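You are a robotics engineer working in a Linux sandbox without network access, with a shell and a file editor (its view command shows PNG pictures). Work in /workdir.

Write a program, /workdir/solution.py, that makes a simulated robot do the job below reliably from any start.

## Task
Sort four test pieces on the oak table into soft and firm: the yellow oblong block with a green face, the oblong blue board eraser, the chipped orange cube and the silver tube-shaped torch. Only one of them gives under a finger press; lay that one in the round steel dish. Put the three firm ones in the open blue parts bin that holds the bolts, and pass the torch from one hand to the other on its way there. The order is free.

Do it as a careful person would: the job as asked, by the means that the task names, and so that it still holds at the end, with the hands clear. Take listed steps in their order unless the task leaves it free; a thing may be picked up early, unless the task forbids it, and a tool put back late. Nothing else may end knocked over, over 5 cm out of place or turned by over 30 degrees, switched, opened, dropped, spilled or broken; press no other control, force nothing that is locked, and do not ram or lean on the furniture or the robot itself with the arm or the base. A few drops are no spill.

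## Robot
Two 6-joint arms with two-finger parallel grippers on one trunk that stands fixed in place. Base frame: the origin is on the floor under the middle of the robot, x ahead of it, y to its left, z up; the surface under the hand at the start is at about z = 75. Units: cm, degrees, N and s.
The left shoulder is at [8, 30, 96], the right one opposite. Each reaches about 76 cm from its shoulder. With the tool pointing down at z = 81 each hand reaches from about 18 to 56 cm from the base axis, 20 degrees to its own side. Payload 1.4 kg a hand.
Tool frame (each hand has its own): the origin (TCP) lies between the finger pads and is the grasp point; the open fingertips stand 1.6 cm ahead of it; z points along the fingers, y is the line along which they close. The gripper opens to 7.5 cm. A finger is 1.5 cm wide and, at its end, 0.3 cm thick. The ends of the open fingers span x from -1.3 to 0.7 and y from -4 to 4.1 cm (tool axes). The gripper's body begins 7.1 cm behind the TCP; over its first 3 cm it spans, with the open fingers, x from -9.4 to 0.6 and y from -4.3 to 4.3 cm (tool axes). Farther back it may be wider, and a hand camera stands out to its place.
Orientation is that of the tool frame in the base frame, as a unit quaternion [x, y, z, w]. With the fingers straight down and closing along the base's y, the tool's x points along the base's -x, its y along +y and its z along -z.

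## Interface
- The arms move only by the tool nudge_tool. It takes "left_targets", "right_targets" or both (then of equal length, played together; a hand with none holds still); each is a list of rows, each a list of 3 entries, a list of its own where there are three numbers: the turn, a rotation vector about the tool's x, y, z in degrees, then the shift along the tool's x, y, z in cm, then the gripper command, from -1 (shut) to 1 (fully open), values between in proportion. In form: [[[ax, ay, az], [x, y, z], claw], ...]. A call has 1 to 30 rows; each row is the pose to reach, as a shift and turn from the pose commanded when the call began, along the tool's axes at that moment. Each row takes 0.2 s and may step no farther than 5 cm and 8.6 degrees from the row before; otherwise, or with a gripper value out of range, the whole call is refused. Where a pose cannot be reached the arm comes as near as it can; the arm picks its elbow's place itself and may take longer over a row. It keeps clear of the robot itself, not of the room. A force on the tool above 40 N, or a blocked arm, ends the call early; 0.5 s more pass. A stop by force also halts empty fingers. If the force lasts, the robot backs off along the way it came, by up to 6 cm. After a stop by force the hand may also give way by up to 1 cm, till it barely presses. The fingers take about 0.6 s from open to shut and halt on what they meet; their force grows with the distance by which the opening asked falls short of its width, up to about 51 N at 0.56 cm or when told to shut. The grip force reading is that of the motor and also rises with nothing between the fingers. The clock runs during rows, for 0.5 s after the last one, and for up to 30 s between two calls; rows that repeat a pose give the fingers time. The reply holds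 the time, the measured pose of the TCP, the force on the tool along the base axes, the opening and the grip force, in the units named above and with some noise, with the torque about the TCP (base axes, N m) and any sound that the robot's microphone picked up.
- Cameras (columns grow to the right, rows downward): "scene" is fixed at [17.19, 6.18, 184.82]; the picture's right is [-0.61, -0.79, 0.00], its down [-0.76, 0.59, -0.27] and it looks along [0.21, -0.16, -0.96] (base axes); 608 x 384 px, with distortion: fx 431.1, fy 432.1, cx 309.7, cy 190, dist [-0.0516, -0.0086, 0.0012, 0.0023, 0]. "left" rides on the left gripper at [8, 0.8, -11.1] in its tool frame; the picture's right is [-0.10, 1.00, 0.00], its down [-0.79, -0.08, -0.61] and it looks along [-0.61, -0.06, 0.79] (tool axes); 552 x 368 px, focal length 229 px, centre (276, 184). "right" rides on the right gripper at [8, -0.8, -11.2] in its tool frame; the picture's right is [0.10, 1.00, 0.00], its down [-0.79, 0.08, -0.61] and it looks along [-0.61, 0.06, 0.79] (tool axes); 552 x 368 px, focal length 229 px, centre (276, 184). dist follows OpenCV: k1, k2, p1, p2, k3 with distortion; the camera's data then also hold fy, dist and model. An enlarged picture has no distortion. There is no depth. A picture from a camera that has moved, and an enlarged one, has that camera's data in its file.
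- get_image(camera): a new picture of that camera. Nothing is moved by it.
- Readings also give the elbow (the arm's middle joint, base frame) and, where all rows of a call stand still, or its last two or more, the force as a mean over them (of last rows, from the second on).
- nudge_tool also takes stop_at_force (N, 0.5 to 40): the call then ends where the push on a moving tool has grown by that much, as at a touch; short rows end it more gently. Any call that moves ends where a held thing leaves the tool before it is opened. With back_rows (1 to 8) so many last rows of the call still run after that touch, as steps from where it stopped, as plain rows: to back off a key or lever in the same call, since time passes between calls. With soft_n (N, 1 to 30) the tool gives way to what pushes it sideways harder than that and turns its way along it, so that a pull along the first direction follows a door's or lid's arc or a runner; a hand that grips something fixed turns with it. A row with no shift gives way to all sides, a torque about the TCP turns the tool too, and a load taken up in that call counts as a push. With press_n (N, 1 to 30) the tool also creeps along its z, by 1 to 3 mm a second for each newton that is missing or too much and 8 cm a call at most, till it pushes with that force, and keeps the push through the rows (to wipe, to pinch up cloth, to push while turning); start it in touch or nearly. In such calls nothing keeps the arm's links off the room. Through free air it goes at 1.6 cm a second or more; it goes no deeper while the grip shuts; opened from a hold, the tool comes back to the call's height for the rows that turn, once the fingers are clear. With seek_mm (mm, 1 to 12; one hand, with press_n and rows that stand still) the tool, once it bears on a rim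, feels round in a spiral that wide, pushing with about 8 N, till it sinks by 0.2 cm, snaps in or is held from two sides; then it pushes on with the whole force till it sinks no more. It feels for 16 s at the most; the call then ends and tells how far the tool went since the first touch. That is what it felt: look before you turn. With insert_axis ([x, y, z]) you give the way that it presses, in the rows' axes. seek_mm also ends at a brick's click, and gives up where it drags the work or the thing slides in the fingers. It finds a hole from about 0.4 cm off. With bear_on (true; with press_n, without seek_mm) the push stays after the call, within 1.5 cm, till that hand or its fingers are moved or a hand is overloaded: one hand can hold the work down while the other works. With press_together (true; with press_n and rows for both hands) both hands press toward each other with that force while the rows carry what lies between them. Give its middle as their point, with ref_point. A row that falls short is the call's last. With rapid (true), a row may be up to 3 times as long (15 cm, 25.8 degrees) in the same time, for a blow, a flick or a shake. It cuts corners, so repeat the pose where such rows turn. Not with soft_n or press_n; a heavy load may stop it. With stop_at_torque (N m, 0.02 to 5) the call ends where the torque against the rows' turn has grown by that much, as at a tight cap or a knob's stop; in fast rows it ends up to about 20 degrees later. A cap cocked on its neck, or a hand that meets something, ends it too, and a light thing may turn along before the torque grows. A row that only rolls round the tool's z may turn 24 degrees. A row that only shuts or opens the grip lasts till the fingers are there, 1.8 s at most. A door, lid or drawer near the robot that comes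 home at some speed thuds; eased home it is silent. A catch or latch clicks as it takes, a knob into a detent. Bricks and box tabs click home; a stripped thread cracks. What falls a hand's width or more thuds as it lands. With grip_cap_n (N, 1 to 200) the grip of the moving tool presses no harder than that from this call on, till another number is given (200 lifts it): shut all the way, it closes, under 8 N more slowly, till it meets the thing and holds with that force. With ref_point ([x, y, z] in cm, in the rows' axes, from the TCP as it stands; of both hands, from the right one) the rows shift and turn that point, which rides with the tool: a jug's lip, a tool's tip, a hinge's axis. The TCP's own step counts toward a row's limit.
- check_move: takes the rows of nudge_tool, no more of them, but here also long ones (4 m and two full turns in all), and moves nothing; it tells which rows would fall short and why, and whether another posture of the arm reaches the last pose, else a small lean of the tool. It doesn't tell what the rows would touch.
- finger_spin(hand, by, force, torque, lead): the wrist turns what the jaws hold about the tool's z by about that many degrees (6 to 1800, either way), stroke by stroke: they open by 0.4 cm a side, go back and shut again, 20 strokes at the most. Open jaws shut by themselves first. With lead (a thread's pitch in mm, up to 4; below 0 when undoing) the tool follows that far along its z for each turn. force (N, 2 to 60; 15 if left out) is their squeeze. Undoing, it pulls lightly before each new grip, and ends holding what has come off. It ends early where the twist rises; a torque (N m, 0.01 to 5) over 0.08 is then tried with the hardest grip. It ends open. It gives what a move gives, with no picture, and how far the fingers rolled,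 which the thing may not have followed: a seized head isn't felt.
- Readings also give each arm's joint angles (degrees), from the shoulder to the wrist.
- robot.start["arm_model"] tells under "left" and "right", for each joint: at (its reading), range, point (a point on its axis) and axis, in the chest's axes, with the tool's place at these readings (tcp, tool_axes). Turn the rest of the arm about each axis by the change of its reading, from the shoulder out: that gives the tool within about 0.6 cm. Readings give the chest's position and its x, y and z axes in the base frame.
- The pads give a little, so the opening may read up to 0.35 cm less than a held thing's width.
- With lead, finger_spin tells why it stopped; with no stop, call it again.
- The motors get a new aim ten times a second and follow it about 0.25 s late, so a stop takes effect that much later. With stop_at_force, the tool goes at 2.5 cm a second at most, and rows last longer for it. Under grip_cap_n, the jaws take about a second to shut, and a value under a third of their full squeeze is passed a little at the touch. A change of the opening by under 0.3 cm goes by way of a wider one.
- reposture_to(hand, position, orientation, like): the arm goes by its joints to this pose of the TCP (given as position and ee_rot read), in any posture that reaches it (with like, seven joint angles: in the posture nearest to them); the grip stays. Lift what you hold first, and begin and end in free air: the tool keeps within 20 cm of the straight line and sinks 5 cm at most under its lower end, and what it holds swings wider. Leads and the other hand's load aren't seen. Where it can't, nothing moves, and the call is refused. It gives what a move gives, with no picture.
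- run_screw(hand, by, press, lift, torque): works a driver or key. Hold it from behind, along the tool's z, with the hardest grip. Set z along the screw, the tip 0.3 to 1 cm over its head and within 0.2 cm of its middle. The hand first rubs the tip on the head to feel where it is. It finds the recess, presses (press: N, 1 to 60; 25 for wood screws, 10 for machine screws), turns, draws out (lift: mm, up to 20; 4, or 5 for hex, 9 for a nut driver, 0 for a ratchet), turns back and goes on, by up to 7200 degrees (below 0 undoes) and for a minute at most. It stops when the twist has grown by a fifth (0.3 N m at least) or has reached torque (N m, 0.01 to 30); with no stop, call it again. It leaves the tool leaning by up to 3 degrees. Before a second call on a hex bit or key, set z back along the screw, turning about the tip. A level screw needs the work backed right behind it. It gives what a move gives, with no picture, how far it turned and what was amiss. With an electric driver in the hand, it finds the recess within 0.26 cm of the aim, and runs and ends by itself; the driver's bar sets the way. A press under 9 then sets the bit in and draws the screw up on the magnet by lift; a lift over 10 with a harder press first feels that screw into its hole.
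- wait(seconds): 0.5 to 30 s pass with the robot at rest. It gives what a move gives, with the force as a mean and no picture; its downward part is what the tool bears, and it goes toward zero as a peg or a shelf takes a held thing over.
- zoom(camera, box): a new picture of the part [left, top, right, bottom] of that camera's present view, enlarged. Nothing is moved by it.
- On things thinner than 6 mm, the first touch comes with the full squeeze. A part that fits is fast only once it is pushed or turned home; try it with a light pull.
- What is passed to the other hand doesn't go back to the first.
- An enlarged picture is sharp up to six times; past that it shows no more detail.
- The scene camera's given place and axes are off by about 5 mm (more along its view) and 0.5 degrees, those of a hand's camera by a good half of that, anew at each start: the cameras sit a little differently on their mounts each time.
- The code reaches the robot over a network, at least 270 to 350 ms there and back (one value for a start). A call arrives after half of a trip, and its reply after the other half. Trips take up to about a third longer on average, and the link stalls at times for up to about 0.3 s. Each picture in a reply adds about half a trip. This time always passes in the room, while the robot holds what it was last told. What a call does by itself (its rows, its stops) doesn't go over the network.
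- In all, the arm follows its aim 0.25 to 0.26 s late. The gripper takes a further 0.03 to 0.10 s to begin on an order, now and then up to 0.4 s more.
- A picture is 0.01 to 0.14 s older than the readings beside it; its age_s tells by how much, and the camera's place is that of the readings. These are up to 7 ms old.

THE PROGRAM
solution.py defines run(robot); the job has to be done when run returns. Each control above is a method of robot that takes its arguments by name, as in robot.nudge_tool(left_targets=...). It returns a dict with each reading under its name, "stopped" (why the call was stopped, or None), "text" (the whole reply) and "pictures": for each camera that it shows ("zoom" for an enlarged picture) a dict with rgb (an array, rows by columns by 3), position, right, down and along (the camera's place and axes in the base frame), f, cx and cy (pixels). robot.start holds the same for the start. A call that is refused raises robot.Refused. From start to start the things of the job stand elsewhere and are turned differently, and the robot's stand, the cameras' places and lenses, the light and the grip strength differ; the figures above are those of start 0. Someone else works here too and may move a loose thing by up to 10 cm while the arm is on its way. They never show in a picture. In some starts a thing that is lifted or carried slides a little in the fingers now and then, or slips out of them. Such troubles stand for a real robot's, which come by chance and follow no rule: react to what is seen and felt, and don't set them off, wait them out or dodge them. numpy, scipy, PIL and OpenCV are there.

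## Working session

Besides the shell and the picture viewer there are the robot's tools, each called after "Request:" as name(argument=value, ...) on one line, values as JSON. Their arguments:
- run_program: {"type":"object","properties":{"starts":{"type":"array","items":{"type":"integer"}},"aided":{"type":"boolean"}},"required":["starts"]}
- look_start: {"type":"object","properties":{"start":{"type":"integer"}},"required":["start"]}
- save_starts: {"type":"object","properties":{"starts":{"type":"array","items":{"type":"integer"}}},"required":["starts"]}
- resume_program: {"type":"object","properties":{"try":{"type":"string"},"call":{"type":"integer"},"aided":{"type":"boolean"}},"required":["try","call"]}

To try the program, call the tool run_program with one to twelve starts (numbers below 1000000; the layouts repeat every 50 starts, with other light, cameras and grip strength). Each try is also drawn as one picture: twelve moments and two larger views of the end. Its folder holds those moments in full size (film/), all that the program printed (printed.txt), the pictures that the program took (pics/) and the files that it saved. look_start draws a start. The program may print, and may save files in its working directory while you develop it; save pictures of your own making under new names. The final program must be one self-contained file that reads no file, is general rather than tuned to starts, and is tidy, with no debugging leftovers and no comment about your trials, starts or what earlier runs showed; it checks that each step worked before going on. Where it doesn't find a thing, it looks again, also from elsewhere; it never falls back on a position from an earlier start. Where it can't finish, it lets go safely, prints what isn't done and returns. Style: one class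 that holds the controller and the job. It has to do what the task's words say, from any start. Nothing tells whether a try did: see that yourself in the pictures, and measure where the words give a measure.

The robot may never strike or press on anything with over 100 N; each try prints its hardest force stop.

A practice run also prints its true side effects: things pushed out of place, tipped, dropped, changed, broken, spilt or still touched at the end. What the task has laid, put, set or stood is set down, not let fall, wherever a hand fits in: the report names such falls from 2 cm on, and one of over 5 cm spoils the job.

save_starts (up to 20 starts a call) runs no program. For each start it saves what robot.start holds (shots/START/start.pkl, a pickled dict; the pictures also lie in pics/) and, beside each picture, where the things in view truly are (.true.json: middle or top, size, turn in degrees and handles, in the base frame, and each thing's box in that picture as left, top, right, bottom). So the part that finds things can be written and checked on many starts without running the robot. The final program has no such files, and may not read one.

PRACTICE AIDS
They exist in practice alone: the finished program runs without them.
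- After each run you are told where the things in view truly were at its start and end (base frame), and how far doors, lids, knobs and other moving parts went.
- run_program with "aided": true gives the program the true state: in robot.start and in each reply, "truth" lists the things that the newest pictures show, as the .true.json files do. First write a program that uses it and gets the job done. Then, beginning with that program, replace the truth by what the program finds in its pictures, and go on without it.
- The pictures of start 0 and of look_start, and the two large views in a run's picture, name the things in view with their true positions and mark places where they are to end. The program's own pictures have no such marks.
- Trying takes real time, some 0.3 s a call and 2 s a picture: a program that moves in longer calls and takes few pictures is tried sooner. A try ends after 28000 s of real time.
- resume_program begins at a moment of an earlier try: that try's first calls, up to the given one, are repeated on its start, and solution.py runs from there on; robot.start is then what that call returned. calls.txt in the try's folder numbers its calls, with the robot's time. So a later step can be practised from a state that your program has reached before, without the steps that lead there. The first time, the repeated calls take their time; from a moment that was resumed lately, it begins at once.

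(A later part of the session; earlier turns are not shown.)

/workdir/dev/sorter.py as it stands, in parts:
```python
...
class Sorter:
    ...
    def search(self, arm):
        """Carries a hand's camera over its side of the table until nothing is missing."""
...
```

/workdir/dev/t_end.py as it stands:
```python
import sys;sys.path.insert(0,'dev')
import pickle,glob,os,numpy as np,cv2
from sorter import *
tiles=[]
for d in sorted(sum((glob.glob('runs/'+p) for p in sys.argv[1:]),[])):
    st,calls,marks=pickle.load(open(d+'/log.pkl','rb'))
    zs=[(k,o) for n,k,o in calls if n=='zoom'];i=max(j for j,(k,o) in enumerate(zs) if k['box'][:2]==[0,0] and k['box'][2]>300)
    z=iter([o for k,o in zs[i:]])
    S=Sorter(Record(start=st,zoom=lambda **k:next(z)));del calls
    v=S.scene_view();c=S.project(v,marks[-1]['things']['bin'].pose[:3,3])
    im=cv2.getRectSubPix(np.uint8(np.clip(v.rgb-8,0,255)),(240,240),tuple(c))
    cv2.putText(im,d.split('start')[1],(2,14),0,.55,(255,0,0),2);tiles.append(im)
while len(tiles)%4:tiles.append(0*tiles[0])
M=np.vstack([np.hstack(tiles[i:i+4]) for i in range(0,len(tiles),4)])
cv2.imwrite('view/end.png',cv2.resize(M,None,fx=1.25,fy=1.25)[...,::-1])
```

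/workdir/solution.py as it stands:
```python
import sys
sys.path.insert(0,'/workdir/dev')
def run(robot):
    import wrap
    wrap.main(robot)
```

Request:
run_program(starts=[63,64,65,69,51,56,103,108,112,117], aided=true)

```text
start 63: the program ran to its end; ended at 352 s after 192 calls; force stops 0; side effects: none; picture: runs/017_start63/film.png
truly, at the start (base frame, cm): sponge middle [33.6, -23.6, 76.6]; parts dish top [53.0, -18.2, 76.4], turned -69.0 degrees; torch middle [50.9, 28.3, 77.2], turned 42.0 degrees; blue parts bin top [55.0, 8.0, 75.2], turned -90.0 degrees; board eraser middle [31.1, 7.7, 76.5], turned -172.0 degrees; chipped orange cube middle [29.9, -4.0, 76.5], turned -91.0 degrees; turntable power switch middle [35.2, -45.0, 82.3], turned to 0.0 degrees (shut 0.0, open 60.0); turntable mode switch middle [35.2, -50.5, 82.3], turned to 0.0 degrees (shut 0.0, open 60.0); turntable speed switch middle [35.2, -56.0, 82.3], turned to 0.0 degrees (shut 0.0, open 60.0); turntable reset button middle [35.2, -61.5, 81.7], slid to -0.0 (shut 0.0, open 0.3); turntable start button middle [35.2, -67.0, 81.7], slid to -0.0 (shut 0.0, open 0.3); turntable disc middle [49.5, -56.0, 82.2], turned to 0.0 degrees (shut 0.0, open 360.0); bolt middle [50.4, 8.0, 76.2], turned -90.0 degrees; bolt middle [53.6, 8.0, 76.2], turned -90.0 degrees; blue parts bin middle [55.0, 8.0, 79.5], turned -90.0 degrees; bolt middle [56.8, 8.0, 76.2], turned -90.0 degrees
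truly, at the end (base frame, cm): sponge middle [53.2, -18.2, 78.0]; parts dish top [53.0, -18.2, 76.4], turned -69.0 degrees; torch middle [56.2, 12.9, 76.9], turned -3.0 degrees; blue parts bin top [55.0, 8.1, 75.2], turned -90.0 degrees; board eraser middle [57.0, 6.9, 77.9], turned 178.0 degrees; chipped orange cube middle [48.7, 7.2, 76.8], turned 0.0 degrees; turntable speed switch middle [35.2, -56.0, 82.3], turned to 0.0 degrees (shut 0.0, open 60.0); turntable mode switch middle [35.2, -50.5, 82.3], turned to 0.0 degrees (shut 0.0, open 60.0); turntable reset button middle [35.2, -61.5, 81.7], slid to -0.0 (shut 0.0, open 0.3); turntable power switch middle [35.2, -45.0, 82.3], turned to 0.0 degrees (shut 0.0, open 60.0); turntable start button middle [35.2, -67.0, 81.7], slid to -0.0 (shut 0.0, open 0.3); turntable disc middle [49.5, -56.0, 82.2], turned to 0.0 degrees (shut 0.0, open 360.0); green practice cube middle [54.3, 54.7, 76.8], turned -88.0 degrees; blue practice cube middle [54.3, 58.5, 76.8], turned -90.0 degrees; red practice cube middle [54.3, 62.3, 76.8], turned -92.0 degrees; hex key middle [54.5, 44.0, 75.2], turned -86.0 degrees
truly, parts that move: turntable power switch turns from 0 (shut) to 60 (open) degrees: 0 at the start, 0 to 0 on the way, 0 at the end; turntable mode switch turns from 0 (shut) to 60 (open) degrees: 0 at the start, 0 to 0 on the way, 0 at the end; turntable speed switch turns from 0 (shut) to 60 (open) degrees: 0 at the start, 0 to 0 on the way, 0 at the end; turntable reset button slides from 0 (shut) to 3 (open) mm: -0 at the start, -0 to -0 on the way, -0 at the end; turntable start button slides from 0 (shut) to 3 (open) mm: -0 at the start, -0 to -0 on the way, -0 at the end; turntable disc turns from 0 (shut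) to 360 (open) degrees: 0 at the start, 0 to 0 on the way, 0 at the end; laptop lid turns from 0 (shut) to 113 (open) degrees: 113.1 at the start, 113.1 to 113.1 on the way, 113.1 at the end
All four pieces are sorted.

start 64: the program ran to its end; ended at 366 s after 190 calls; force stops 0; side effects: none; picture: runs/017_start64/film.png
truly, at the start (base frame, cm): sponge middle [34.6, -12.0, 76.6]; parts dish top [54.7, -18.5, 76.4], turned 173.0 degrees; torch middle [43.9, 24.6, 77.2], turned -27.0 degrees; blue parts bin top [55.0, 8.0, 75.2], turned -90.0 degrees; board eraser middle [29.3, 12.1, 76.5], turned -90.0 degrees; chipped orange cube middle [33.4, 2.4, 76.5], turned 143.0 degrees; turntable power switch middle [35.2, -45.0, 82.3], turned to 0.0 degrees (shut 0.0, open 60.0); turntable mode switch middle [35.2, -50.5, 82.3], turned to 0.0 degrees (shut 0.0, open 60.0); steel parts dish middle [54.7, -18.5, 77.1], turned 173.0 degrees; turntable speed switch middle [35.2, -56.0, 82.3], turned to 0.0 degrees (shut 0.0, open 60.0); turntable disc middle [49.5, -56.0, 82.2], turned to 0.0 degrees (shut 0.0, open 360.0); turntable reset button middle [35.2, -61.5, 81.7], slid to -0.0 (shut 0.0, open 0.3); bolt middle [50.4, 8.0, 76.2], turned -90.0 degrees; bolt middle [53.6, 8.0, 76.2], turned -90.0 degrees; blue parts bin middle [55.0, 8.0, 79.5], turned -90.0 degrees; bolt middle [56.8, 8.0, 76.2], turned -90.0 degrees
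truly, at the end (base frame, cm): sponge middle [55.1, -18.7, 78.0]; parts dish top [54.7, -18.5, 76.4], turned 173.0 degrees; torch middle [56.0, 13.0, 76.8], turned -4.0 degrees; blue parts bin top [55.0, 8.4, 75.2], turned -91.0 degrees; board eraser middle [57.6, 6.4, 77.9], turned -5.0 degrees; chipped orange cube middle [48.5, 7.4, 76.8], turned -180.0 degrees; turntable speed switch middle [35.2, -56.0, 82.3], turned to 0.0 degrees (shut 0.0, open 60.0); turntable mode switch middle [35.2, -50.5, 82.3], turned to 0.0 degrees (shut 0.0, open 60.0); turntable power switch middle [35.2, -45.0, 82.3], turned to 0.0 degrees (shut 0.0, open 60.0); turntable reset button middle [35.2, -61.5, 81.7], slid to -0.0 (shut 0.0, open 0.3); turntable disc middle [49.5, -56.0, 82.2], turned to 0.0 degrees (shut 0.0, open 360.0); green practice cube middle [54.3, 54.7, 76.8], turned -88.0 degrees; blue practice cube middle [54.3, 58.5, 76.8], turned -90.0 degrees; red practice cube middle [54.3, 62.3, 76.8], turned -92.0 degrees; hex key middle [54.5, 44.0, 75.2], turned -86.0 degrees; cube tray middle [56.2, 58.5, 75.8], turned -90.0 degrees
truly, parts that move: turntable power switch turns from 0 (shut) to 60 (open) degrees: 0 at the start, 0 to 0 on the way, 0 at the end; turntable mode switch turns from 0 (shut) to 60 (open) degrees: 0 at the start, 0 to 0 on the way, 0 at the end; turntable speed switch turns from 0 (shut) to 60 (open) degrees: 0 at the start, 0 to 0 on the way, 0 at the end; turntable disc turns from 0 (shut) to 360 (open) degrees: 0 at the start, 0 to 0 on the way, 0 at the end; turntable reset button slides from 0 (shut) to 3 (open) mm: -0 at the start, -0 to -0 on the way, -0 at the end; top pedestal drawer slides from 0 (shut) to 455 (open) mm: 0 at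 the start, 0 to 0 on the way, 0 at the end; laptop lid turns from 0 (shut) to 113 (open) degrees: 113.1 at the start, 113.1 to 113.1 on the way, 113.1 at the end
All four pieces are sorted.

start 65: the program ran to its end; ended at 413 s after 222 calls; force stops 0; side effects: none; picture: runs/017_start65/film.png
truly, at the start (base frame, cm): sponge middle [32.7, -33.8, 76.6]; parts dish top [57.4, -21.9, 76.4], turned 115.0 degrees; torch middle [50.0, 20.8, 77.2], turned 124.0 degrees; blue parts bin top [55.0, -2.0, 75.2], turned -90.0 degrees; board eraser middle [29.2, 1.6, 76.5], turned 76.0 degrees; chipped orange cube middle [39.3, -6.4, 76.5], turned -50.0 degrees; hex key middle [54.5, 34.0, 75.2], turned -86.0 degrees; steel parts dish middle [57.4, -21.9, 77.1], turned 115.0 degrees; turntable power switch middle [35.2, -55.0, 82.3], turned to 0.0 degrees (shut 0.0, open 60.0); green practice cube middle [54.3, 44.7, 76.8], turned -88.0 degrees; bolt middle [50.4, -2.0, 76.2], turned -90.0 degrees; blue practice cube middle [54.3, 48.5, 76.8], turned -90.0 degrees; blue parts bin middle [55.0, -2.0, 79.5], turned -90.0 degrees; bolt middle [53.6, -2.0, 76.2], turned -90.0 degrees; red practice cube middle [54.3, 52.3, 76.8], turned -92.0 degrees; cube tray middle [56.2, 48.5, 75.8], turned -90.0 degrees
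truly, at the end (base frame, cm): sponge middle [57.6, -22.3, 78.0]; parts dish top [57.4, -21.9, 76.4], turned 115.0 degrees; torch middle [56.2, 2.4, 77.3], turned 0.0 degrees; blue parts bin top [55.0, -2.0, 75.2], turned -89.0 degrees; board eraser middle [57.0, -4.0, 77.9], turned 179.0 degrees; chipped orange cube middle [48.7, -3.1, 76.8], turned -179.0 degrees; turntable power switch middle [35.2, -55.0, 82.3], turned to 0.0 degrees (shut 0.0, open 60.0); turntable mode switch middle [35.2, -60.5, 82.3], turned to 0.0 degrees (shut 0.0, open 60.0); turntable speed switch middle [35.2, -66.0, 82.3], turned to 0.0 degrees (shut 0.0, open 60.0); turntable reset button middle [35.2, -71.5, 81.7], slid to -0.0 (shut 0.0, open 0.3); turntable start button middle [35.2, -77.0, 81.7], slid to -0.0 (shut 0.0, open 0.3); turntable disc middle [49.5, -66.0, 82.2], turned to 0.0 degrees (shut 0.0, open 360.0); red practice cube middle [54.3, 52.3, 76.8], turned -92.0 degrees; blue practice cube middle [54.3, 48.5, 76.8], turned -90.0 degrees; green practice cube middle [54.3, 44.7, 76.8], turned -88.0 degrees; cube tray middle [56.2, 48.5, 75.8], turned -90.0 degrees
truly, parts that move: turntable power switch turns from 0 (shut) to 60 (open) degrees: 0 at the start, 0 to 0 on the way, 0 at the end; turntable mode switch turns from 0 (shut) to 60 (open) degrees: 0 at the start, 0 to 0 on the way, 0 at the end; turntable speed switch turns from 0 (shut) to 60 (open) degrees: 0 at the start, 0 to 0 on the way, 0 at the end; turntable reset button slides from 0 (shut) to 3 (open) mm: -0 at the start, -0 to -0 on the way, -0 at the end; turntable disc turns from 0 (shut) to 360 (open) degrees: 0 at the start, 0 to 0 on the way, 0 at the end; laptop enter key slides from 0 (shut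) to 1 (open) mm: -0 at the start, -0 to -0 on the way, -0 at the end; turntable start button slides from 0 (shut) to 3 (open) mm: -0 at the start, -0 to -0 on the way, -0 at the end
Trying again: the torch is not where it was.
All four pieces are sorted.

start 69: the program ran to its end; ended at 356 s after 197 calls; force stops 0; side effects: none; picture: runs/017_start69/film.png
truly, at the start (base frame, cm): sponge middle [36.8, -15.2, 76.6]; parts dish top [67.6, -24.7, 76.4], turned 171.0 degrees; torch middle [45.1, 31.5, 77.2], turned 174.0 degrees; blue parts bin top [60.0, 3.0, 75.2], turned -90.0 degrees; board eraser middle [37.2, 10.0, 76.5], turned -77.0 degrees; chipped orange cube middle [35.0, -2.3, 76.5], turned -165.0 degrees; turntable power switch middle [40.2, -50.0, 82.3], turned to 0.0 degrees (shut 0.0, open 60.0); steel parts dish middle [67.6, -24.7, 77.1], turned 171.0 degrees; turntable disc middle [54.5, -61.0, 82.2], turned to 0.0 degrees (shut 0.0, open 360.0); bolt middle [55.4, 3.0, 76.2], turned -90.0 degrees; bolt middle [58.6, 3.0, 76.2], turned -90.0 degrees; blue parts bin middle [60.0, 3.0, 79.5], turned -90.0 degrees; bolt middle [61.8, 3.0, 76.2], turned -90.0 degrees; bolt middle [65.0, 3.0, 76.2], turned -90.0 degrees
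truly, at the end (base frame, cm): sponge middle [68.2, -24.9, 78.0]; parts dish top [67.6, -24.7, 76.4], turned 171.0 degrees; torch middle [60.4, 7.1, 77.1], turned -173.0 degrees; blue parts bin top [60.0, 2.7, 75.2], turned -89.0 degrees; board eraser middle [61.9, 1.1, 77.9], turned 3.0 degrees; chipped orange cube middle [54.0, 1.5, 76.8], turned -90.0 degrees; turntable mode switch middle [40.2, -55.5, 82.3], turned to 0.0 degrees (shut 0.0, open 60.0); turntable power switch middle [40.2, -50.0, 82.3], turned to 0.0 degrees (shut 0.0, open 60.0); turntable speed switch middle [40.2, -61.0, 82.3], turned to 0.0 degrees (shut 0.0, open 60.0); turntable reset button middle [40.2, -66.5, 81.7], slid to -0.0 (shut 0.0, open 0.3); turntable disc middle [54.5, -61.0, 82.2], turned to 0.0 degrees (shut 0.0, open 360.0)
truly, parts that move: turntable power switch turns from 0 (shut) to 60 (open) degrees: 0 at the start, 0 to 0 on the way, 0 at the end; turntable disc turns from 0 (shut) to 360 (open) degrees: 0 at the start, 0 to 0 on the way, 0 at the end; laptop power key slides from 0 (shut) to 1 (open) mm: -0 at the start, -0 to -0 on the way, -0 at the end; laptop enter key slides from 0 (shut) to 1 (open) mm: -0 at the start, -0 to -0 on the way, -0 at the end; laptop lid turns from 0 (shut) to 113 (open) degrees: 113.1 at the start, 113.1 to 113.1 on the way, 113.1 at the end; turntable mode switch turns from 0 (shut) to 60 (open) degrees: 0 at the start, 0 to 0 on the way, 0 at the end; yellow box stop release knob turns from 0 (shut) to 40 (open) degrees: -0 at the start, -0 to -0 on the way, -0 at the end; mouse wheel turns from 0 (shut) to 360 (open) degrees: -0 at the start, -0 to -0 on the way, -0 at the end
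All four pieces are sorted.

start 51: the program ran to its end; ended at 379 s after 204 calls; force stops 0; side effects: none; picture: runs/017_start51/film.png
truly, at the start (base frame, cm): sponge middle [32.7, -18.5, 76.6]; parts dish top [55.8, -17.8, 76.4], turned 67.0 degrees; torch middle [51.2, 18.6, 77.2], turned -143.0 degrees; blue parts bin top [55.0, 3.0, 75.2], turned -90.0 degrees; board eraser middle [38.5, 9.2, 76.5], turned 99.0 degrees; chipped orange cube middle [31.1, -1.5, 76.5], turned -117.0 degrees; bolt middle [50.4, 3.0, 76.2], turned -90.0 degrees; bolt middle [53.6, 3.0, 76.2], turned -90.0 degrees; blue parts bin middle [55.0, 3.0, 79.5], turned -90.0 degrees; steel parts dish middle [55.8, -17.8, 77.1], turned 67.0 degrees; bolt middle [56.8, 3.0, 76.2], turned -90.0 degrees; bolt middle [60.0, 3.0, 76.2], turned -90.0 degrees
truly, at the end (base frame, cm): sponge middle [55.8, -17.9, 78.0]; parts dish top [55.8, -17.8, 76.4], turned 67.0 degrees; torch middle [55.7, 8.0, 76.9], turned -1.0 degrees; blue parts bin top [55.1, 3.5, 75.2], turned -90.0 degrees; board eraser middle [57.9, 2.4, 78.0], turned 180.0 degrees; chipped orange cube middle [49.2, 2.0, 76.8], turned 0.0 degrees; turntable mode switch middle [35.2, -55.5, 82.3], turned to 0.0 degrees (shut 0.0, open 60.0); turntable power switch middle [35.2, -50.0, 82.3], turned to 0.0 degrees (shut 0.0, open 60.0); turntable speed switch middle [35.2, -61.0, 82.3], turned to 0.0 degrees (shut 0.0, open 60.0); turntable reset button middle [35.2, -66.5, 81.7], slid to -0.0 (shut 0.0, open 0.3); turntable start button middle [35.2, -72.0, 81.7], slid to -0.0 (shut 0.0, open 0.3); turntable disc middle [49.5, -61.0, 82.2], turned to 0.0 degrees (shut 0.0, open 360.0);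 blue practice cube middle [54.3, 53.5, 76.8], turned -90.0 degrees; red practice cube middle [54.3, 57.3, 76.8], turned -92.0 degrees; green practice cube middle [54.3, 49.7, 76.8], turned -88.0 degrees; cube tray middle [56.2, 53.5, 75.8], turned -90.0 degrees
truly, parts that move: turntable mode switch turns from 0 (shut) to 60 (open) degrees: 0 at the start, 0 to 0 on the way, 0 at the end; turntable power switch turns from 0 (shut) to 60 (open) degrees: 0 at the start, 0 to 0 on the way, 0 at the end; turntable speed switch turns from 0 (shut) to 60 (open) degrees: 0 at the start, 0 to 0 on the way, 0 at the end; turntable reset button slides from 0 (shut) to 3 (open) mm: -0 at the start, -0 to -0 on the way, -0 at the end; turntable start button slides from 0 (shut) to 3 (open) mm: -0 at the start, -0 to -0 on the way, -0 at the end; turntable disc turns from 0 (shut) to 360 (open) degrees: 0 at the start, 0 to 0 on the way, 0 at the end; laptop enter key slides from 0 (shut) to 1 (open) mm: -0 at the start, -0 to -0 on the way, -0 at the end; laptop lid turns from 0 (shut) to 113 (open) degrees: 113.1 at the start, 113.1 to 113.1 on the way, 113.1 at the end
All four pieces are sorted.

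start 56: the program ran to its end; ended at 381 s after 204 calls; force stops 0; side effects: none; picture: runs/017_start56/film.png
truly, at the start (base frame, cm): sponge middle [47.2, -26.4, 76.6]; parts dish top [66.4, -25.3, 76.4], turned -107.0 degrees; torch middle [42.4, 12.1, 77.2], turned -21.0 degrees; blue parts bin top [60.0, -2.0, 75.2], turned -90.0 degrees; board eraser middle [37.5, -0.1, 76.5], turned 52.0 degrees; chipped orange cube middle [42.1, -13.5, 76.5], turned 48.0 degrees; turntable power switch middle [40.2, -55.0, 82.3], turned to 0.0 degrees (shut 0.0, open 60.0); turntable mode switch middle [40.2, -60.5, 82.3], turned to 0.0 degrees (shut 0.0, open 60.0); turntable speed switch middle [40.2, -66.0, 82.3], turned to 0.0 degrees (shut 0.0, open 60.0); turntable reset button middle [40.2, -71.5, 81.7], slid to -0.0 (shut 0.0, open 0.3); turntable start button middle [40.2, -77.0, 81.7], slid to -0.0 (shut 0.0, open 0.3); hex key middle [59.5, 34.0, 75.2], turned -86.0 degrees; turntable disc middle [54.5, -66.0, 82.2], turned to 0.0 degrees (shut 0.0, open 360.0); green practice cube middle [59.3, 44.7, 76.8], turned -88.0 degrees; blue practice cube middle [59.3, 48.5, 76.8], turned -90.0 degrees; red practice cube middle [59.3, 52.3, 76.8], turned -92.0 degrees
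truly, at the end (base frame, cm): sponge middle [67.2, -25.0, 78.0]; parts dish top [66.4, -25.3, 76.4], turned -107.0 degrees; torch middle [61.1, 2.7, 76.8], turned -4.0 degrees; blue parts bin top [60.1, -1.8, 75.2], turned -90.0 degrees; board eraser middle [62.4, -3.2, 77.9], turned 169.0 degrees; chipped orange cube middle [52.8, -3.0, 76.8], turned 90.0 degrees; turntable power switch middle [40.2, -55.0, 82.3], turned to 0.0 degrees (shut 0.0, open 60.0); turntable mode switch middle [40.2, -60.5, 82.3], turned to 0.0 degrees (shut 0.0, open 60.0); turntable speed switch middle [40.2, -66.0, 82.3], turned to 0.0 degrees (shut 0.0, open 60.0); turntable reset button middle [40.2, -71.5, 81.7], slid to -0.0 (shut 0.0, open 0.3); turntable start button middle [40.2, -77.0, 81.7], slid to -0.0 (shut 0.0, open 0.3); turntable disc middle [54.5, -66.0, 82.2], turned to 0.0 degrees (shut 0.0, open 360.0)
truly, parts that move: turntable power switch turns from 0 (shut) to 60 (open) degrees: 0 at the start, 0 to 0 on the way, 0 at the end; turntable mode switch turns from 0 (shut) to 60 (open) degrees: 0 at the start, 0 to 0 on the way, 0 at the end; turntable speed switch turns from 0 (shut) to 60 (open) degrees: 0 at the start, 0 to 0 on the way, 0 at the end; turntable reset button slides from 0 (shut) to 3 (open) mm: -0 at the start, -0 to -0 on the way, -0 at the end; turntable start button slides from 0 (shut) to 3 (open) mm: -0 at the start, -0 to -0 on the way, -0 at the end; turntable disc turns from 0 (shut) to 360 (open) degrees: 0 at the start, 0 to 0 on the way, 0 at the end; top pedestal drawer slides from 0 (shut) to 455 (open) mm: 0 at the start, 0 to 0 on the way, 0 at the end; laptop enter key slides from 0 (shut) to 1 (open) mm: -0 at the start, -0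 to -0 on the way, -0 at the end
All four pieces are sorted.

start 103: the program ran to its end; ended at 403 s after 209 calls; force stops 0; side effects: torch was let fall 2 cm into its place; picture: runs/017_start103/film.png
truly, at the start (base frame, cm): sponge middle [32.0, -11.6, 76.6]; parts dish top [59.7, -22.2, 76.4], turned -63.0 degrees; torch middle [49.0, 29.4, 77.2], turned -1.0 degrees; blue parts bin top [55.0, 3.0, 75.2], turned -90.0 degrees; board eraser middle [35.3, 14.0, 76.5], turned -135.0 degrees; chipped orange cube middle [43.9, -7.8, 76.5], turned -165.0 degrees; bolt middle [50.4, 3.0, 76.2], turned -90.0 degrees; bolt middle [53.6, 3.0, 76.2], turned -90.0 degrees; blue parts bin middle [55.0, 3.0, 79.5], turned -90.0 degrees; bolt middle [56.8, 3.0, 76.2], turned -90.0 degrees; turntable power switch middle [35.2, -50.0, 82.3], turned to 0.0 degrees (shut 0.0, open 60.0); steel parts dish middle [59.7, -22.2, 77.1], turned -63.0 degrees
truly, at the end (base frame, cm): sponge middle [60.1, -21.9, 78.0]; parts dish top [59.7, -22.2, 76.4], turned -63.0 degrees; torch middle [55.8, 7.7, 76.8], turned -3.0 degrees; blue parts bin top [55.0, 3.1, 75.2], turned -90.0 degrees; board eraser middle [56.3, 2.1, 78.1], turned -178.0 degrees; chipped orange cube middle [47.6, 2.6, 76.8], turned 96.0 degrees; turntable power switch middle [35.2, -50.0, 82.3], turned to 0.0 degrees (shut 0.0, open 60.0); turntable mode switch middle [35.2, -55.5, 82.3], turned to 0.0 degrees (shut 0.0, open 60.0); turntable speed switch middle [35.2, -61.0, 82.3], turned to 0.0 degrees (shut 0.0, open 60.0); turntable reset button middle [35.2, -66.5, 81.7], slid to -0.0 (shut 0.0, open 0.3); turntable start button middle [35.2, -72.0, 81.7], slid to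 -0.0 (shut 0.0, open 0.3); turntable disc middle [49.5, -61.0, 82.2], turned to 0.0 degrees (shut 0.0, open 360.0); blue practice cube middle [54.3, 53.5, 76.8], turned -90.0 degrees; red practice cube middle [54.3, 57.3, 76.8], turned -92.0 degrees; green practice cube middle [54.3, 49.7, 76.8], turned -88.0 degrees
truly, parts that move: turntable power switch turns from 0 (shut) to 60 (open) degrees: 0 at the start, 0 to 0 on the way, 0 at the end; turntable mode switch turns from 0 (shut) to 60 (open) degrees: 0 at the start, 0 to 0 on the way, 0 at the end; turntable speed switch turns from 0 (shut) to 60 (open) degrees: 0 at the start, 0 to 0 on the way, 0 at the end; turntable reset button slides from 0 (shut) to 3 (open) mm: -0 at the start, -0 to -0 on the way, -0 at the end; turntable start button slides from 0 (shut) to 3 (open) mm: -0 at the start, -0 to -0 on the way, -0 at the end; turntable disc turns from 0 (shut) to 360 (open) degrees: 0 at the start, 0 to 0 on the way, 0 at the end; laptop power key slides from 0 (shut) to 1 (open) mm: -0 at the start, -0 to -0 on the way, -0 at the end; laptop lid turns from 0 (shut) to 113 (open) degrees: 113.1 at the start, 113.1 to 113.1 on the way, 113.1 at the end
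All four pieces are sorted.

start 108: the program ran to its end; ended at 419 s after 218 calls; force stops 0; side effects: none; picture: runs/017_start108/film.png
truly, at the start (base frame, cm): sponge middle [32.7, -5.8, 76.6]; parts dish top [52.9, -16.3, 76.4], turned -81.0 degrees; torch middle [47.1, 25.4, 77.2], turned 98.0 degrees; blue parts bin top [50.0, 8.0, 75.2], turned -90.0 degrees; board eraser middle [23.9, 15.9, 76.5], turned 85.0 degrees; chipped orange cube middle [41.3, -9.9, 76.5], turned -92.0 degrees; steel parts dish middle [52.9, -16.3, 77.1], turned -81.0 degrees; turntable mode switch middle [30.2, -50.5, 82.3], turned to 0.0 degrees (shut 0.0, open 60.0); turntable disc middle [44.5, -56.0, 82.2], turned to 0.0 degrees (shut 0.0, open 360.0); turntable speed switch middle [30.2, -56.0, 82.3], turned to 0.0 degrees (shut 0.0, open 60.0); bolt middle [45.4, 8.0, 76.2], turned -90.0 degrees; turntable reset button middle [30.2, -61.5, 81.7], slid to -0.0 (shut 0.0, open 0.3); bolt middle [48.6, 8.0, 76.2], turned -90.0 degrees; blue parts bin middle [50.0, 8.0, 79.5], turned -90.0 degrees; bolt middle [51.8, 8.0, 76.2], turned -90.0 degrees; turntable start button middle [30.2, -67.0, 81.7], slid to -0.0 (shut 0.0, open 0.3)
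truly, at the end (base frame, cm): sponge middle [53.3, -16.7, 78.0]; parts dish top [52.9, -16.3, 76.4], turned -81.0 degrees; torch middle [50.6, 12.5, 76.8], turned -3.0 degrees; blue parts bin top [50.1, 8.4, 75.2], turned -90.0 degrees; board eraser middle [51.7, 6.4, 77.9], turned 178.0 degrees; chipped orange cube middle [42.4, 7.3, 76.8], turned -91.0 degrees; turntable speed switch middle [30.2, -56.0, 82.3], turned to 0.0 degrees (shut 0.0, open 60.0); turntable mode switch middle [30.2, -50.5, 82.3], turned to 0.0 degrees (shut 0.0, open 60.0); turntable power switch middle [30.2, -45.0, 82.3], turned to 0.0 degrees (shut 0.0, open 60.0); turntable reset button middle [30.2, -61.5, 81.7], slid to -0.0 (shut 0.0, open 0.3); turntable start button middle [30.2, -67.0, 81.7], slid to -0.0 (shut 0.0, open 0.3); turntable disc middle [44.5, -56.0, 82.2], turned to 0.0 degrees (shut 0.0, open 360.0); green practice cube middle [49.3, 54.7, 76.8], turned -88.0 degrees; blue practice cube middle [49.3, 58.5, 76.8], turned -90.0 degrees; hex key middle [49.5, 44.0, 75.2], turned -86.0 degrees; red practice cube middle [49.3, 62.3, 76.8], turned -92.0 degrees
truly, parts that move: turntable mode switch turns from 0 (shut) to 60 (open) degrees: 0 at the start, 0 to 0 on the way, 0 at the end; turntable disc turns from 0 (shut) to 360 (open) degrees: 0 at the start, 0 to 0 on the way, 0 at the end; turntable speed switch turns from 0 (shut) to 60 (open) degrees: 0 at the start, 0 to 0 on the way, 0 at the end; turntable reset button slides from 0 (shut) to 3 (open) mm: -0 at the start, -0 to -0 on the way, -0 at the end; turntable start button slides from 0 (shut) to 3 (open) mm: -0 at the start, -0 to -0 on the way, -0 at the end; turntable power switch turns from 0 (shut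) to 60 (open) degrees: 0 at the start, 0 to 0 on the way, 0 at the end; laptop enter key slides from 0 (shut) to 1 (open) mm: -0 at the start, -0 to -0 on the way, -0 at the end; laptop lid turns from 0 (shut) to 113 (open) degrees: 113.1 at the start, 113.1 to 113.1 on the way, 113.1 at the end
Trying again: the torch is not where it was.
All four pieces are sorted.

start 112: the program ran to its end; ended at 401 s after 211 calls; force stops 0; side effects: none; picture: runs/017_start112/film.png
truly, at the start (base frame, cm): sponge middle [41.4, -14.9, 76.6]; parts dish top [58.3, -16.5, 76.4], turned -74.0 degrees; torch middle [46.5, 29.1, 77.2], turned -42.0 degrees; blue parts bin top [60.0, 3.0, 75.2], turned -90.0 degrees; board eraser middle [36.6, 4.3, 76.5], turned -71.0 degrees; chipped orange cube middle [33.1, -5.7, 76.5], turned 177.0 degrees; turntable power switch middle [40.2, -50.0, 82.3], turned to 0.0 degrees (shut 0.0, open 60.0); turntable mode switch middle [40.2, -55.5, 82.3], turned to 0.0 degrees (shut 0.0, open 60.0); turntable speed switch middle [40.2, -61.0, 82.3], turned to 0.0 degrees (shut 0.0, open 60.0); turntable reset button middle [40.2, -66.5, 81.7], slid to -0.0 (shut 0.0, open 0.3); turntable start button middle [40.2, -72.0, 81.7], slid to -0.0 (shut 0.0, open 0.3); turntable disc middle [54.5, -61.0, 82.2], turned to 0.0 degrees (shut 0.0, open 360.0); bolt middle [55.4, 3.0, 76.2], turned -90.0 degrees; bolt middle [58.6, 3.0, 76.2], turned -90.0 degrees
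truly, at the end (base frame, cm): sponge middle [58.8, -16.3, 78.0]; parts dish top [58.3, -16.5, 76.4], turned -74.0 degrees; torch middle [61.0, 7.9, 76.9], turned -4.0 degrees; blue parts bin top [60.0, 3.0, 75.2], turned -90.0 degrees; board eraser middle [61.9, 2.9, 78.3], turned -3.0 degrees; chipped orange cube middle [53.6, 2.5, 76.8], turned -91.0 degrees; turntable power switch middle [40.2, -50.0, 82.3], turned to 0.0 degrees (shut 0.0, open 60.0); turntable mode switch middle [40.2, -55.5, 82.3], turned to 0.0 degrees (shut 0.0, open 60.0); turntable speed switch middle [40.2, -61.0, 82.3], turned to 0.0 degrees (shut 0.0, open 60.0); turntable reset button middle [40.2, -66.5, 81.7], slid to -0.0 (shut 0.0, open 0.3); turntable start button middle [40.2, -72.0, 81.7], slid to -0.0 (shut 0.0, open 0.3); turntable disc middle [54.5, -61.0, 82.2], turned to 0.0 degrees (shut 0.0, open 360.0)
truly, parts that move: turntable power switch turns from 0 (shut) to 60 (open) degrees: 0 at the start, 0 to 0 on the way, 0 at the end; turntable mode switch turns from 0 (shut) to 60 (open) degrees: 0 at the start, 0 to 0 on the way, 0 at the end; turntable speed switch turns from 0 (shut) to 60 (open) degrees: 0 at the start, 0 to 0 on the way, 0 at the end; turntable reset button slides from 0 (shut) to 3 (open) mm: -0 at the start, -0 to -0 on the way, -0 at the end; turntable start button slides from 0 (shut) to 3 (open) mm: -0 at the start, -0 to -0 on the way, -0 at the end; turntable disc turns from 0 (shut) to 360 (open) degrees: 0 at the start, 0 to 0 on the way, 0 at the end; laptop power key slides from 0 (shut) to 1 (open) mm: -0 at the start, -0 to -0 on the way, -0 at the end; laptop enter key slides from 0 (shut) to 1 (open) mm: -0 at the start, -0 to -0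 on the way, -0 at the end
Trying again: the torch is not where it was.
All four pieces are sorted.

start 117: the program ran to its end; ended at 368 s after 192 calls; force stops 0; side effects: none; picture: runs/017_start117/film.png
truly, at the start (base frame, cm): sponge middle [29.6, -22.7, 76.6]; parts dish top [57.0, -20.8, 76.4], turned -121.0 degrees; torch middle [42.8, 21.9, 77.2], turned -36.0 degrees; blue parts bin top [55.0, 3.0, 75.2], turned -90.0 degrees; board eraser middle [37.2, 5.1, 76.5], turned -88.0 degrees; chipped orange cube middle [38.0, -13.2, 76.5], turned 115.0 degrees; bolt middle [50.4, 3.0, 76.2], turned -90.0 degrees; steel parts dish middle [57.0, -20.8, 77.1], turned -121.0 degrees; bolt middle [53.6, 3.0, 76.2], turned -90.0 degrees; turntable power switch middle [35.2, -50.0, 82.3], turned to 0.0 degrees (shut 0.0, open 60.0); blue parts bin middle [55.0, 3.0, 79.5], turned -90.0 degrees; bolt middle [56.8, 3.0, 76.2], turned -90.0 degrees
truly, at the end (base frame, cm): sponge middle [57.4, -20.8, 78.0]; parts dish top [57.0, -20.8, 76.4], turned -121.0 degrees; torch middle [55.9, 8.4, 76.9], turned -5.0 degrees; blue parts bin top [55.2, 3.7, 75.2], turned -90.0 degrees; board eraser middle [55.8, 1.8, 78.8], turned 3.0 degrees; chipped orange cube middle [48.7, 2.4, 76.8], turned -176.0 degrees; turntable mode switch middle [35.2, -55.5, 82.3], turned to 0.0 degrees (shut 0.0, open 60.0); turntable speed switch middle [35.2, -61.0, 82.3], turned to 0.0 degrees (shut 0.0, open 60.0); turntable power switch middle [35.2, -50.0, 82.3], turned to 0.0 degrees (shut 0.0, open 60.0); turntable reset button middle [35.2, -66.5, 81.7], slid to -0.0 (shut 0.0, open 0.3); turntable start button middle [35.2, -72.0, 81.7],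 slid to -0.0 (shut 0.0, open 0.3); turntable disc middle [49.5, -61.0, 82.2], turned to 0.0 degrees (shut 0.0, open 360.0)
truly, parts that move: turntable power switch turns from 0 (shut) to 60 (open) degrees: 0 at the start, 0 to 0 on the way, 0 at the end; turntable mode switch turns from 0 (shut) to 60 (open) degrees: 0 at the start, 0 to 0 on the way, 0 at the end; turntable speed switch turns from 0 (shut) to 60 (open) degrees: 0 at the start, 0 to 0 on the way, 0 at the end; turntable reset button slides from 0 (shut) to 3 (open) mm: -0 at the start, -0 to -0 on the way, -0 at the end; turntable start button slides from 0 (shut) to 3 (open) mm: -0 at the start, -0 to -0 on the way, -0 at the end; turntable disc turns from 0 (shut) to 360 (open) degrees: 0 at the start, 0 to 0 on the way, 0 at the end; laptop power key slides from 0 (shut) to 1 (open) mm: -0 at the start, -0 to -0 on the way, -0 at the end; laptop enter key slides from 0 (shut) to 1 (open) mm: -0 at the start, -0 to -0 on the way, -0 at the end
All four pieces are sorted.
```

```bash
cd /workdir; awk '/hand_over/,/survey/' runs/017_start103/log.txt | tail -36 | cut -c1-190; echo; awk '/pick .* eraser/,/survey/' runs/017_start117/log.txt | tail -22 | cut -c1-190; cd dev; python t_end.py '017*' >/dev/null 2>&1; ls /workdir/view/end.png /workdir/dev/view/end.png
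```

```text
132  252.6    look l [ 0.56  0.07 -1.13  6.67 -3.04 -3.13] True [3, 1]
133  252.6    fit torch [-0.12  0.    0.26 -0.    1.9   0.  ] [0.39, 0.69]
134  256.9    glide r [36.54 -2.79 82.97] miss [-0.2 -0.   0.6  0.  -0.7  0.6] lag [0.1 0.1 0.3] n 1 Fz 4.4
135  258.5    settle r [36.54 -2.79 82.97] miss [ 0.   0.   0.1  0.  -0.2  0.3] lag [ 0.2  0.1 -0.1] n 1 Fz 2.5
136  263.2    squeeze r (14,) 2.94 13.4 [36.62 -2.7  83.08] [39.2, 0.2, 83.4] 30.0 58
137  264.8    squeeze r (200,) 2.9 58.0 [36.62 -2.68 83.06] [39.2, 0.2, 83.4] 30.0 57
138  267.1    INHAND r [-3.55 -0.08  2.45] [-3.69  0.    2.34] 2.9
138  267.1    release l () 7.5 0.1 [41.21 -0.22 84.41] [39.2, 0.1, 82.8] 29.0 57
139  269.8    glide l [36.19  4.05 86.93] miss [ 0.2 -0.1  0.  -0.6 -0.3  0.1] lag [0. 0. 0.] n 1 Fz -2.7
140  275.3    travel l [17.4  54.47 98.99] miss [ 0.1 -0.2 -0.4 -0.6  0.   0.2] lag [0. 0. 0.] n 1 Fz -2.8
142  276.7    look r [ 2.13 -0.47 -0.97 -1.5   2.81 -0.5 ] True [4, 4]
143  276.7    fit torch [ 0.08 -0.   -0.02 -0.    0.   -0.  ] [0.14, 0.75]
143  276.7  lay right bin
144  284.5    INHAND r [-2.76 -0.8   1.94] [-3.75  0.    2.4 ] 2.88
144  284.5    travel r [51.57  5.79 88.66] miss [-0.5 -0.4  1.3 -1.4  1.9 -0.4] lag [0.2 0.1 2. ] n 1 Fz -0.7 [53.5, 5.0, 89.1] -3.0 114
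146  285.9    look r [ 1.   -1.32 -1.11 -3.44  2.58  0.81] True [4, 4]
147  285.9    fit torch [-0.13 -0.    0.22 -0.    0.   -0.  ] [0.57, 0.78]
147  285.9    fit bin [ 0.   -0.06 -0.13  0.    0.    0.  ] [0.86]
148  289.4    INHAND r [-3.52  0.12  2.71] [-3.75  0.    2.15] 2.88
149  290.9    settle r [51.57  5.79 88.66] miss [-0.   0.  -0.2 -0.2  0.2  0.3] lag [0.9 0.6 1.3] n 2 Fz -1.3 [54.9, 6.5, 87.7] -3.0 111
150  292.9    glide r [51.57  5.79 84.16] miss [ 0.2  0.1  0.5  0.2 -0.4  0.1] lag [0.9 0.6 1.3] n 1 Fz -0.3 [55.1, 6.6, 84.0] -3.0 110
152  294.3    look r [ 0.87 -0.9  -1.25 -4.04  2.44  0.5 ] True [4, 4]
153  294.3    fit torch [0.02 0.   0.04 0.   0.6  0.  ] [0.49, 0.78]
153  294.3    fit bin [-0.12  0.12  0.    0.    0.    0.  ] [0.78]
154  297.6    settle r [51.57  5.79 84.16] miss [-0.   0.1 -0.3  0.1  0.  -0.1] lag [0.8 0.6 0.8] n 1 Fz -0.1 [55.1, 6.2, 83.3] -3.0 110
155  299.3    glide r [51.57  5.79 82.66] miss [ 0.   0.1  0.1  0.2 -0.2 -0.2] lag [0.8 0.6 0.8] n 1 Fz 0.2 [55.1, 6.2, 82.2] -3.0 109
156  301.0    glide r [51.57  5.79 81.26] miss [-0.1  0.1  0.   0.2 -0.2 -0.1] lag [0.8 0.5 0.8] n 1 Fz -1.2 [55.1, 6.2, 80.7] -3.0 109
157  303.0    glide r [51.57  5.79 80.26] miss [-0.2 -0.1 -0.3 -0.1  0.5  0.1] lag [0.8 0.5 0.8] n 1 Fz -0.1 [54.9, 6.0, 79.4] -3.0 110
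158  304.9    glide r [51.57  5.79 79.36] miss [ 0.2  0.1  0.4  0.6 -0.4  0.1] lag [0.9 0.5 0.8] n 1 Fz 0.9 [55.4, 6.3, 79.2] -3.0 109
159  306.8    glide r [51.57  5.79 78.56] miss [ 0.4  0.4  1.1  1.  -1.2  0.1] lag [0.8 0.5 0.8] n 1 Fz 1.0 [55.7, 6.5, 79.1] -3.0 108
160  308.8    glide r [51.57  5.79 77.76] miss [ 0.6  0.4  1.7  1.2 -1.7  0.3] lag [0.5 0.3 0.8] n 1 Fz 2.0 [55.8, 6.5, 79.1] -3.0 108
161  310.6    glide r [51.57  5.79 76.96] miss [ 0.6  0.5  2.5  1.4 -1.8  0.2] lag [0.2 0.  0.8] n 1 Fz 3.6 [55.9, 6.6, 79.1] -3.0 108
162  313.0    glide r [52.22  6.24 79.11] miss [ 0.2  0.1  0.5  0.5 -0.7 -0. ] lag [0.8 0.5 0.8] n 1 Fz 1.7 [56.1, 6.7, 79.1] -3.0 108
162  313.0    lower r [51.57  5.79 79.66] miss [ 0.9  0.6 -0.1  1.8 -2.5  0.2] lag [0.8 0.5 0.8] n 8 Fz 1.7 [56.1, 6.7, 79.1] -3.0 108
163  315.3    release r () 3.86 0.1 [53.05  6.82 80.17] [55.8, 7.7, 76.8] -3.0 174
164  318.2  survey

169  326.1  look l [ 0.53  1.29 -0.92  1.35  5.02  1.56] True [5, 6]
170  326.1  fit eraser [ 1.2  -0.   -0.64  0.   -0.6   0.  ] [0.78, 0.0]
170  326.1  lay left bin
171  333.6    INHAND l [-0.03 -0.67  1.29] [-0.44 -0.    1.71] 4.9
171  333.6    travel l [55.63  2.68 88.89] miss [-0.  -0.3  0.8 -0.3 -0.5 -0.5] lag [ 0.3 -0.1  0.5] n 1 Fz 1.2 [55.6, 1.8, 88.7] -2.0 10
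173  334.9    look l [ 0.68  1.67 -0.9  -0.7   4.24 -0.87] True [5, 6]
174  334.9    fit eraser [-0.44  0.    0.05 -0.   -0.    0.  ] [0.74, 0.0]
174  334.9    fit bin [ 0.19  0.87  0.    0.    0.   -0.  ] [0.82]
175  338.5    settle l [55.63  2.68 88.89] miss [ 0.3  0.2  0.3 -0.2 -0.6  0.3] lag [ 0.3  0.1 -0.1] n 1 Fz -3.4 [55.9, 2.2, 88.2] 2.0 8
176  340.5    glide l [55.63  2.68 84.39] miss [ 0.3  0.2  0.7 -0.2 -0.6  0.3] lag [ 0.3  0.1 -0.1] n 1 Fz 1.1 [55.9, 2.2, 84.1] 2.0 8
178  341.9    look l [ 1.08  1.95 -1.   -0.69  3.99 -1.17] True [5, 6]
179  341.9    fit eraser [ 0.12  0.   -0.01 -0.    0.6  -0.  ] [0.75, 0.0]
179  341.9    fit bin [ 0.5   0.94 -0.13  0.    0.   -0.  ] [0.81]
180  345.0    settle l [55.63  2.68 84.39] miss [ 0.1  0.  -0.1 -0.2 -0.2 -0. ] lag [ 0.1 -0.1 -0.6] n 1 Fz 0.2 [55.4, 1.9, 83.4] 2.0 8
181  346.6    glide l [55.63  2.68 82.89] miss [ 0.2 -0.   0.1 -0.4 -0.3  0.1] lag [ 0.1 -0.1 -0.6] n 1 Fz 2.2 [55.4, 1.9, 82.1] 2.0 8
182  348.3    glide l [55.63  2.68 81.49] miss [ 0.  -0.  -0.  -0.1  0.2 -0. ] lag [ 0.  -0.1 -0.7] n 1 Fz 1.6 [55.3, 1.9, 80.6] 2.0 8
183  350.1    glide l [55.63  2.68 80.49] miss [ 0.1 -0.   0.4 -0.2 -0.2 -0. ] lag [-0.  -0.1 -0.7] n 1 Fz 3.5 [55.3, 1.9, 80.1] 2.0 8
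184  352.0    glide l [55.63  2.68 79.59] miss [ 0.2 -0.1  1.3 -0.2 -0.4 -0.1] lag [-0.  -0.  -0.7] n 1 Fz 4.4 [55.5, 1.9, 80.1] 2.0 8
185  353.7    glide l [55.86  2.6  80.56] miss [ 0.1 -0.   0.4 -0.1 -0.3 -0. ] lag [-0.  -0.1 -0.7] n 1 Fz 1.6 [55.6, 1.8, 80.1] 2.0 8
185  353.7    lower l [55.63  2.68 79.89] miss [ 0.3 -0.1  1.1 -0.3 -0.7 -0.1] lag [-0.  -0.1 -0.7] n 5 Fz 1.6 [55.6, 1.8, 80.1] 2.0 8
186  356.5    release l () 5.85 0.0 [56.05  2.48 80.76] [55.9, 1.7, 78.8] 4.0 11
187  359.4  survey
/workdir/view/end.pngls: cannot access '/workdir/dev/view/end.png': No such file or directory
```

View /workdir/view/end.png

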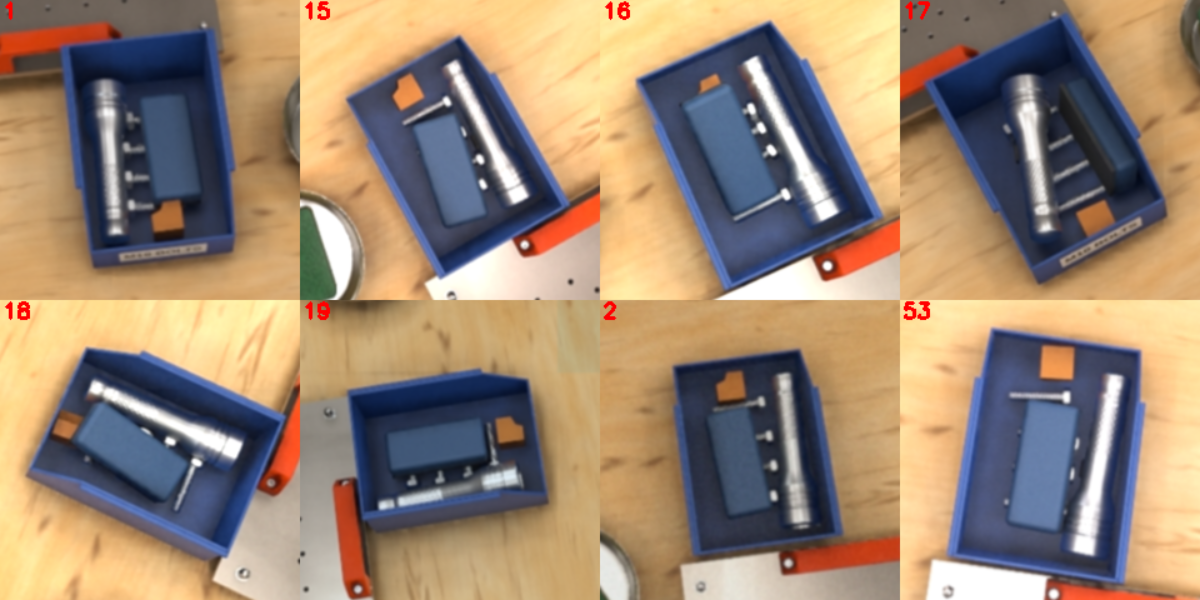

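```bash
cd /workdir; cat > dev/t_fall.py <<'EOF'
import glob,re,sys,collections,numpy as np
D=collections.defaultdict(list)
for f in sorted(glob.glob(f'/workdir/runs/{sys.argv[1]}_*/log.txt')):
    L=open(f).read().split('\n');name=None
    for i,l in enumerate(L):
        m=re.search(r' pick \w+ (\w+)',l)
        if m:name=m[1]
        if ' lower ' in l:
            a=re.search(r'\[([-\d.]+), ([-\d.]+), ([-\d.]+)\]',l)
            n=next((x for x in L[i+1:i+4] if 'release' in x or 'open_to' in x),'')
            b=re.search(r'\[([-\d.]+), ([-\d.]+), ([-\d.]+)\]',n)
            if a and b:D[name].append((round(float(a[3])-float(b[3]),1),f.split('/')[3].replace('_start',':')))
for n,v in D.items():print(n,'median',np.median([x[0] for x in v]),sorted(v)[::-1][:8])
EOF
python dev/t_fall.py '01[23467]'
```

```text
sponge median 0.0 [(1.6, '013:2'), (0.5, '017:69'), (0.4, '013:19'), (0.3, '016:52'), (0.2, '014:62'), (0.2, '013:17'), (0.1, '017:65'), (0.1, '017:63')]
cube median 0.2 [(1.3, '013:53'), (1.3, '013:18'), (1.2, '013:17'), (1.2, '012:8'), (1.1, '017:108'), (1.1, '014:62'), (1.0, '014:68'), (1.0, '014:58')]
torch median 1.8 [(2.4, '014:55'), (2.4, '013:2'), (2.3, '017:103'), (2.1, '017:64'), (2.1, '017:63'), (2.1, '013:19'), (2.1, '012:14'), (2.0, '017:56')]
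eraser median 0.8500000000000001 [(3.1, '013:17'), (2.2, '013:16'), (2.2, '013:1'), (1.9, '017:112'), (1.8, '014:62'), (1.7, '013:18'), (1.5, '017:63'), (1.5, '014:68')]
```

```bash
cd /workdir; python dev/t_end.py '017*' 2>&1 | tail -3; ls -la view/end.png
```

```text
-rw-r--r-- 1 agent agent 1194158 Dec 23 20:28 view/end.png
```

View /workdir/view/end.png

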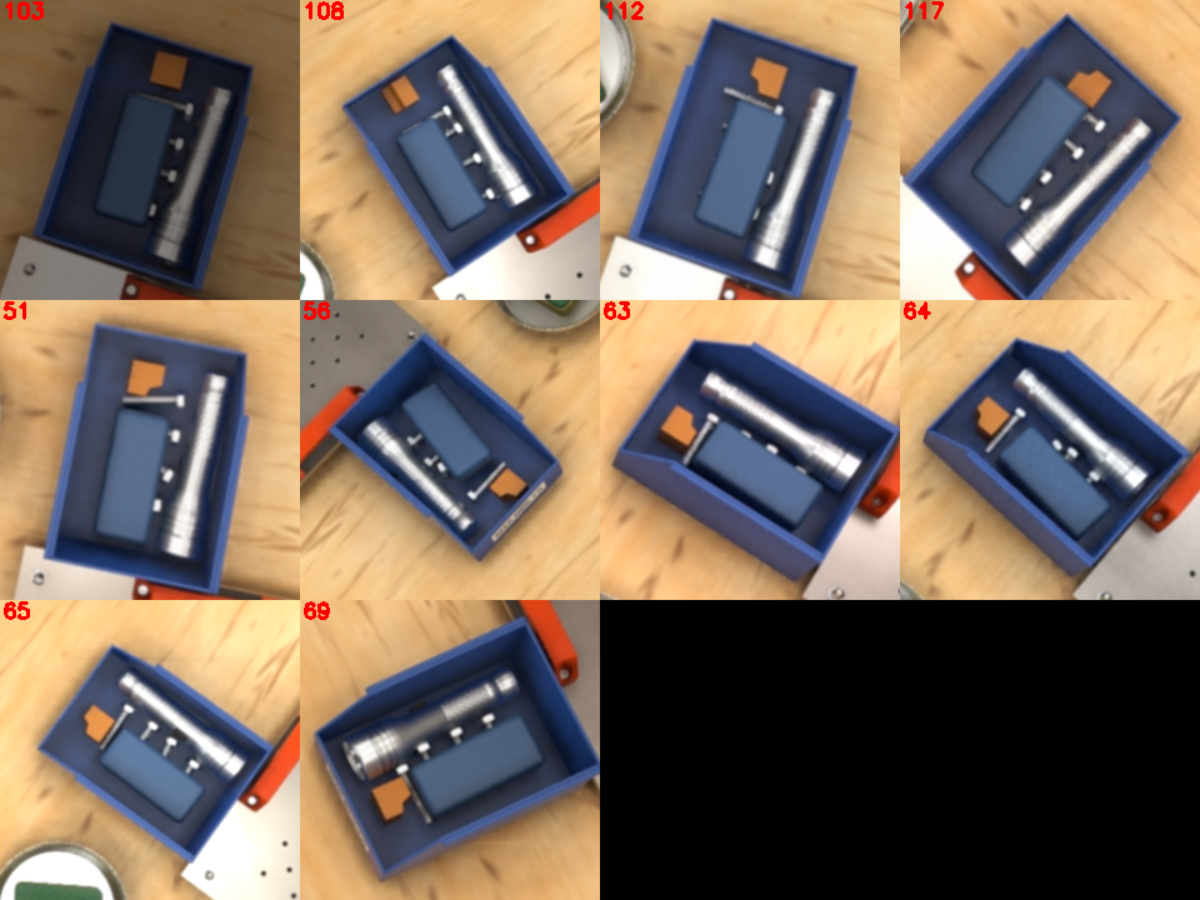

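```bash
cd /workdir; cp dev/sorter.py dev/sorter_v7.py; cp dev/sorter.py solution.py; grep -n "import\|open(\|print(" solution.py; python -c "import solution"
```

```text
9:from collections import Counter
10:from types import SimpleNamespace as Record
12:import cv2
13:import numpy as np
14:from scipy.spatial.distance import cdist
15:from scipy.spatial.transform import Rotation
1349:                print(f"Trying again: {trouble}.")
1352:        print("Not sorted: " + ", ".join(left) + "." if left else "All four pieces are sorted.")
```

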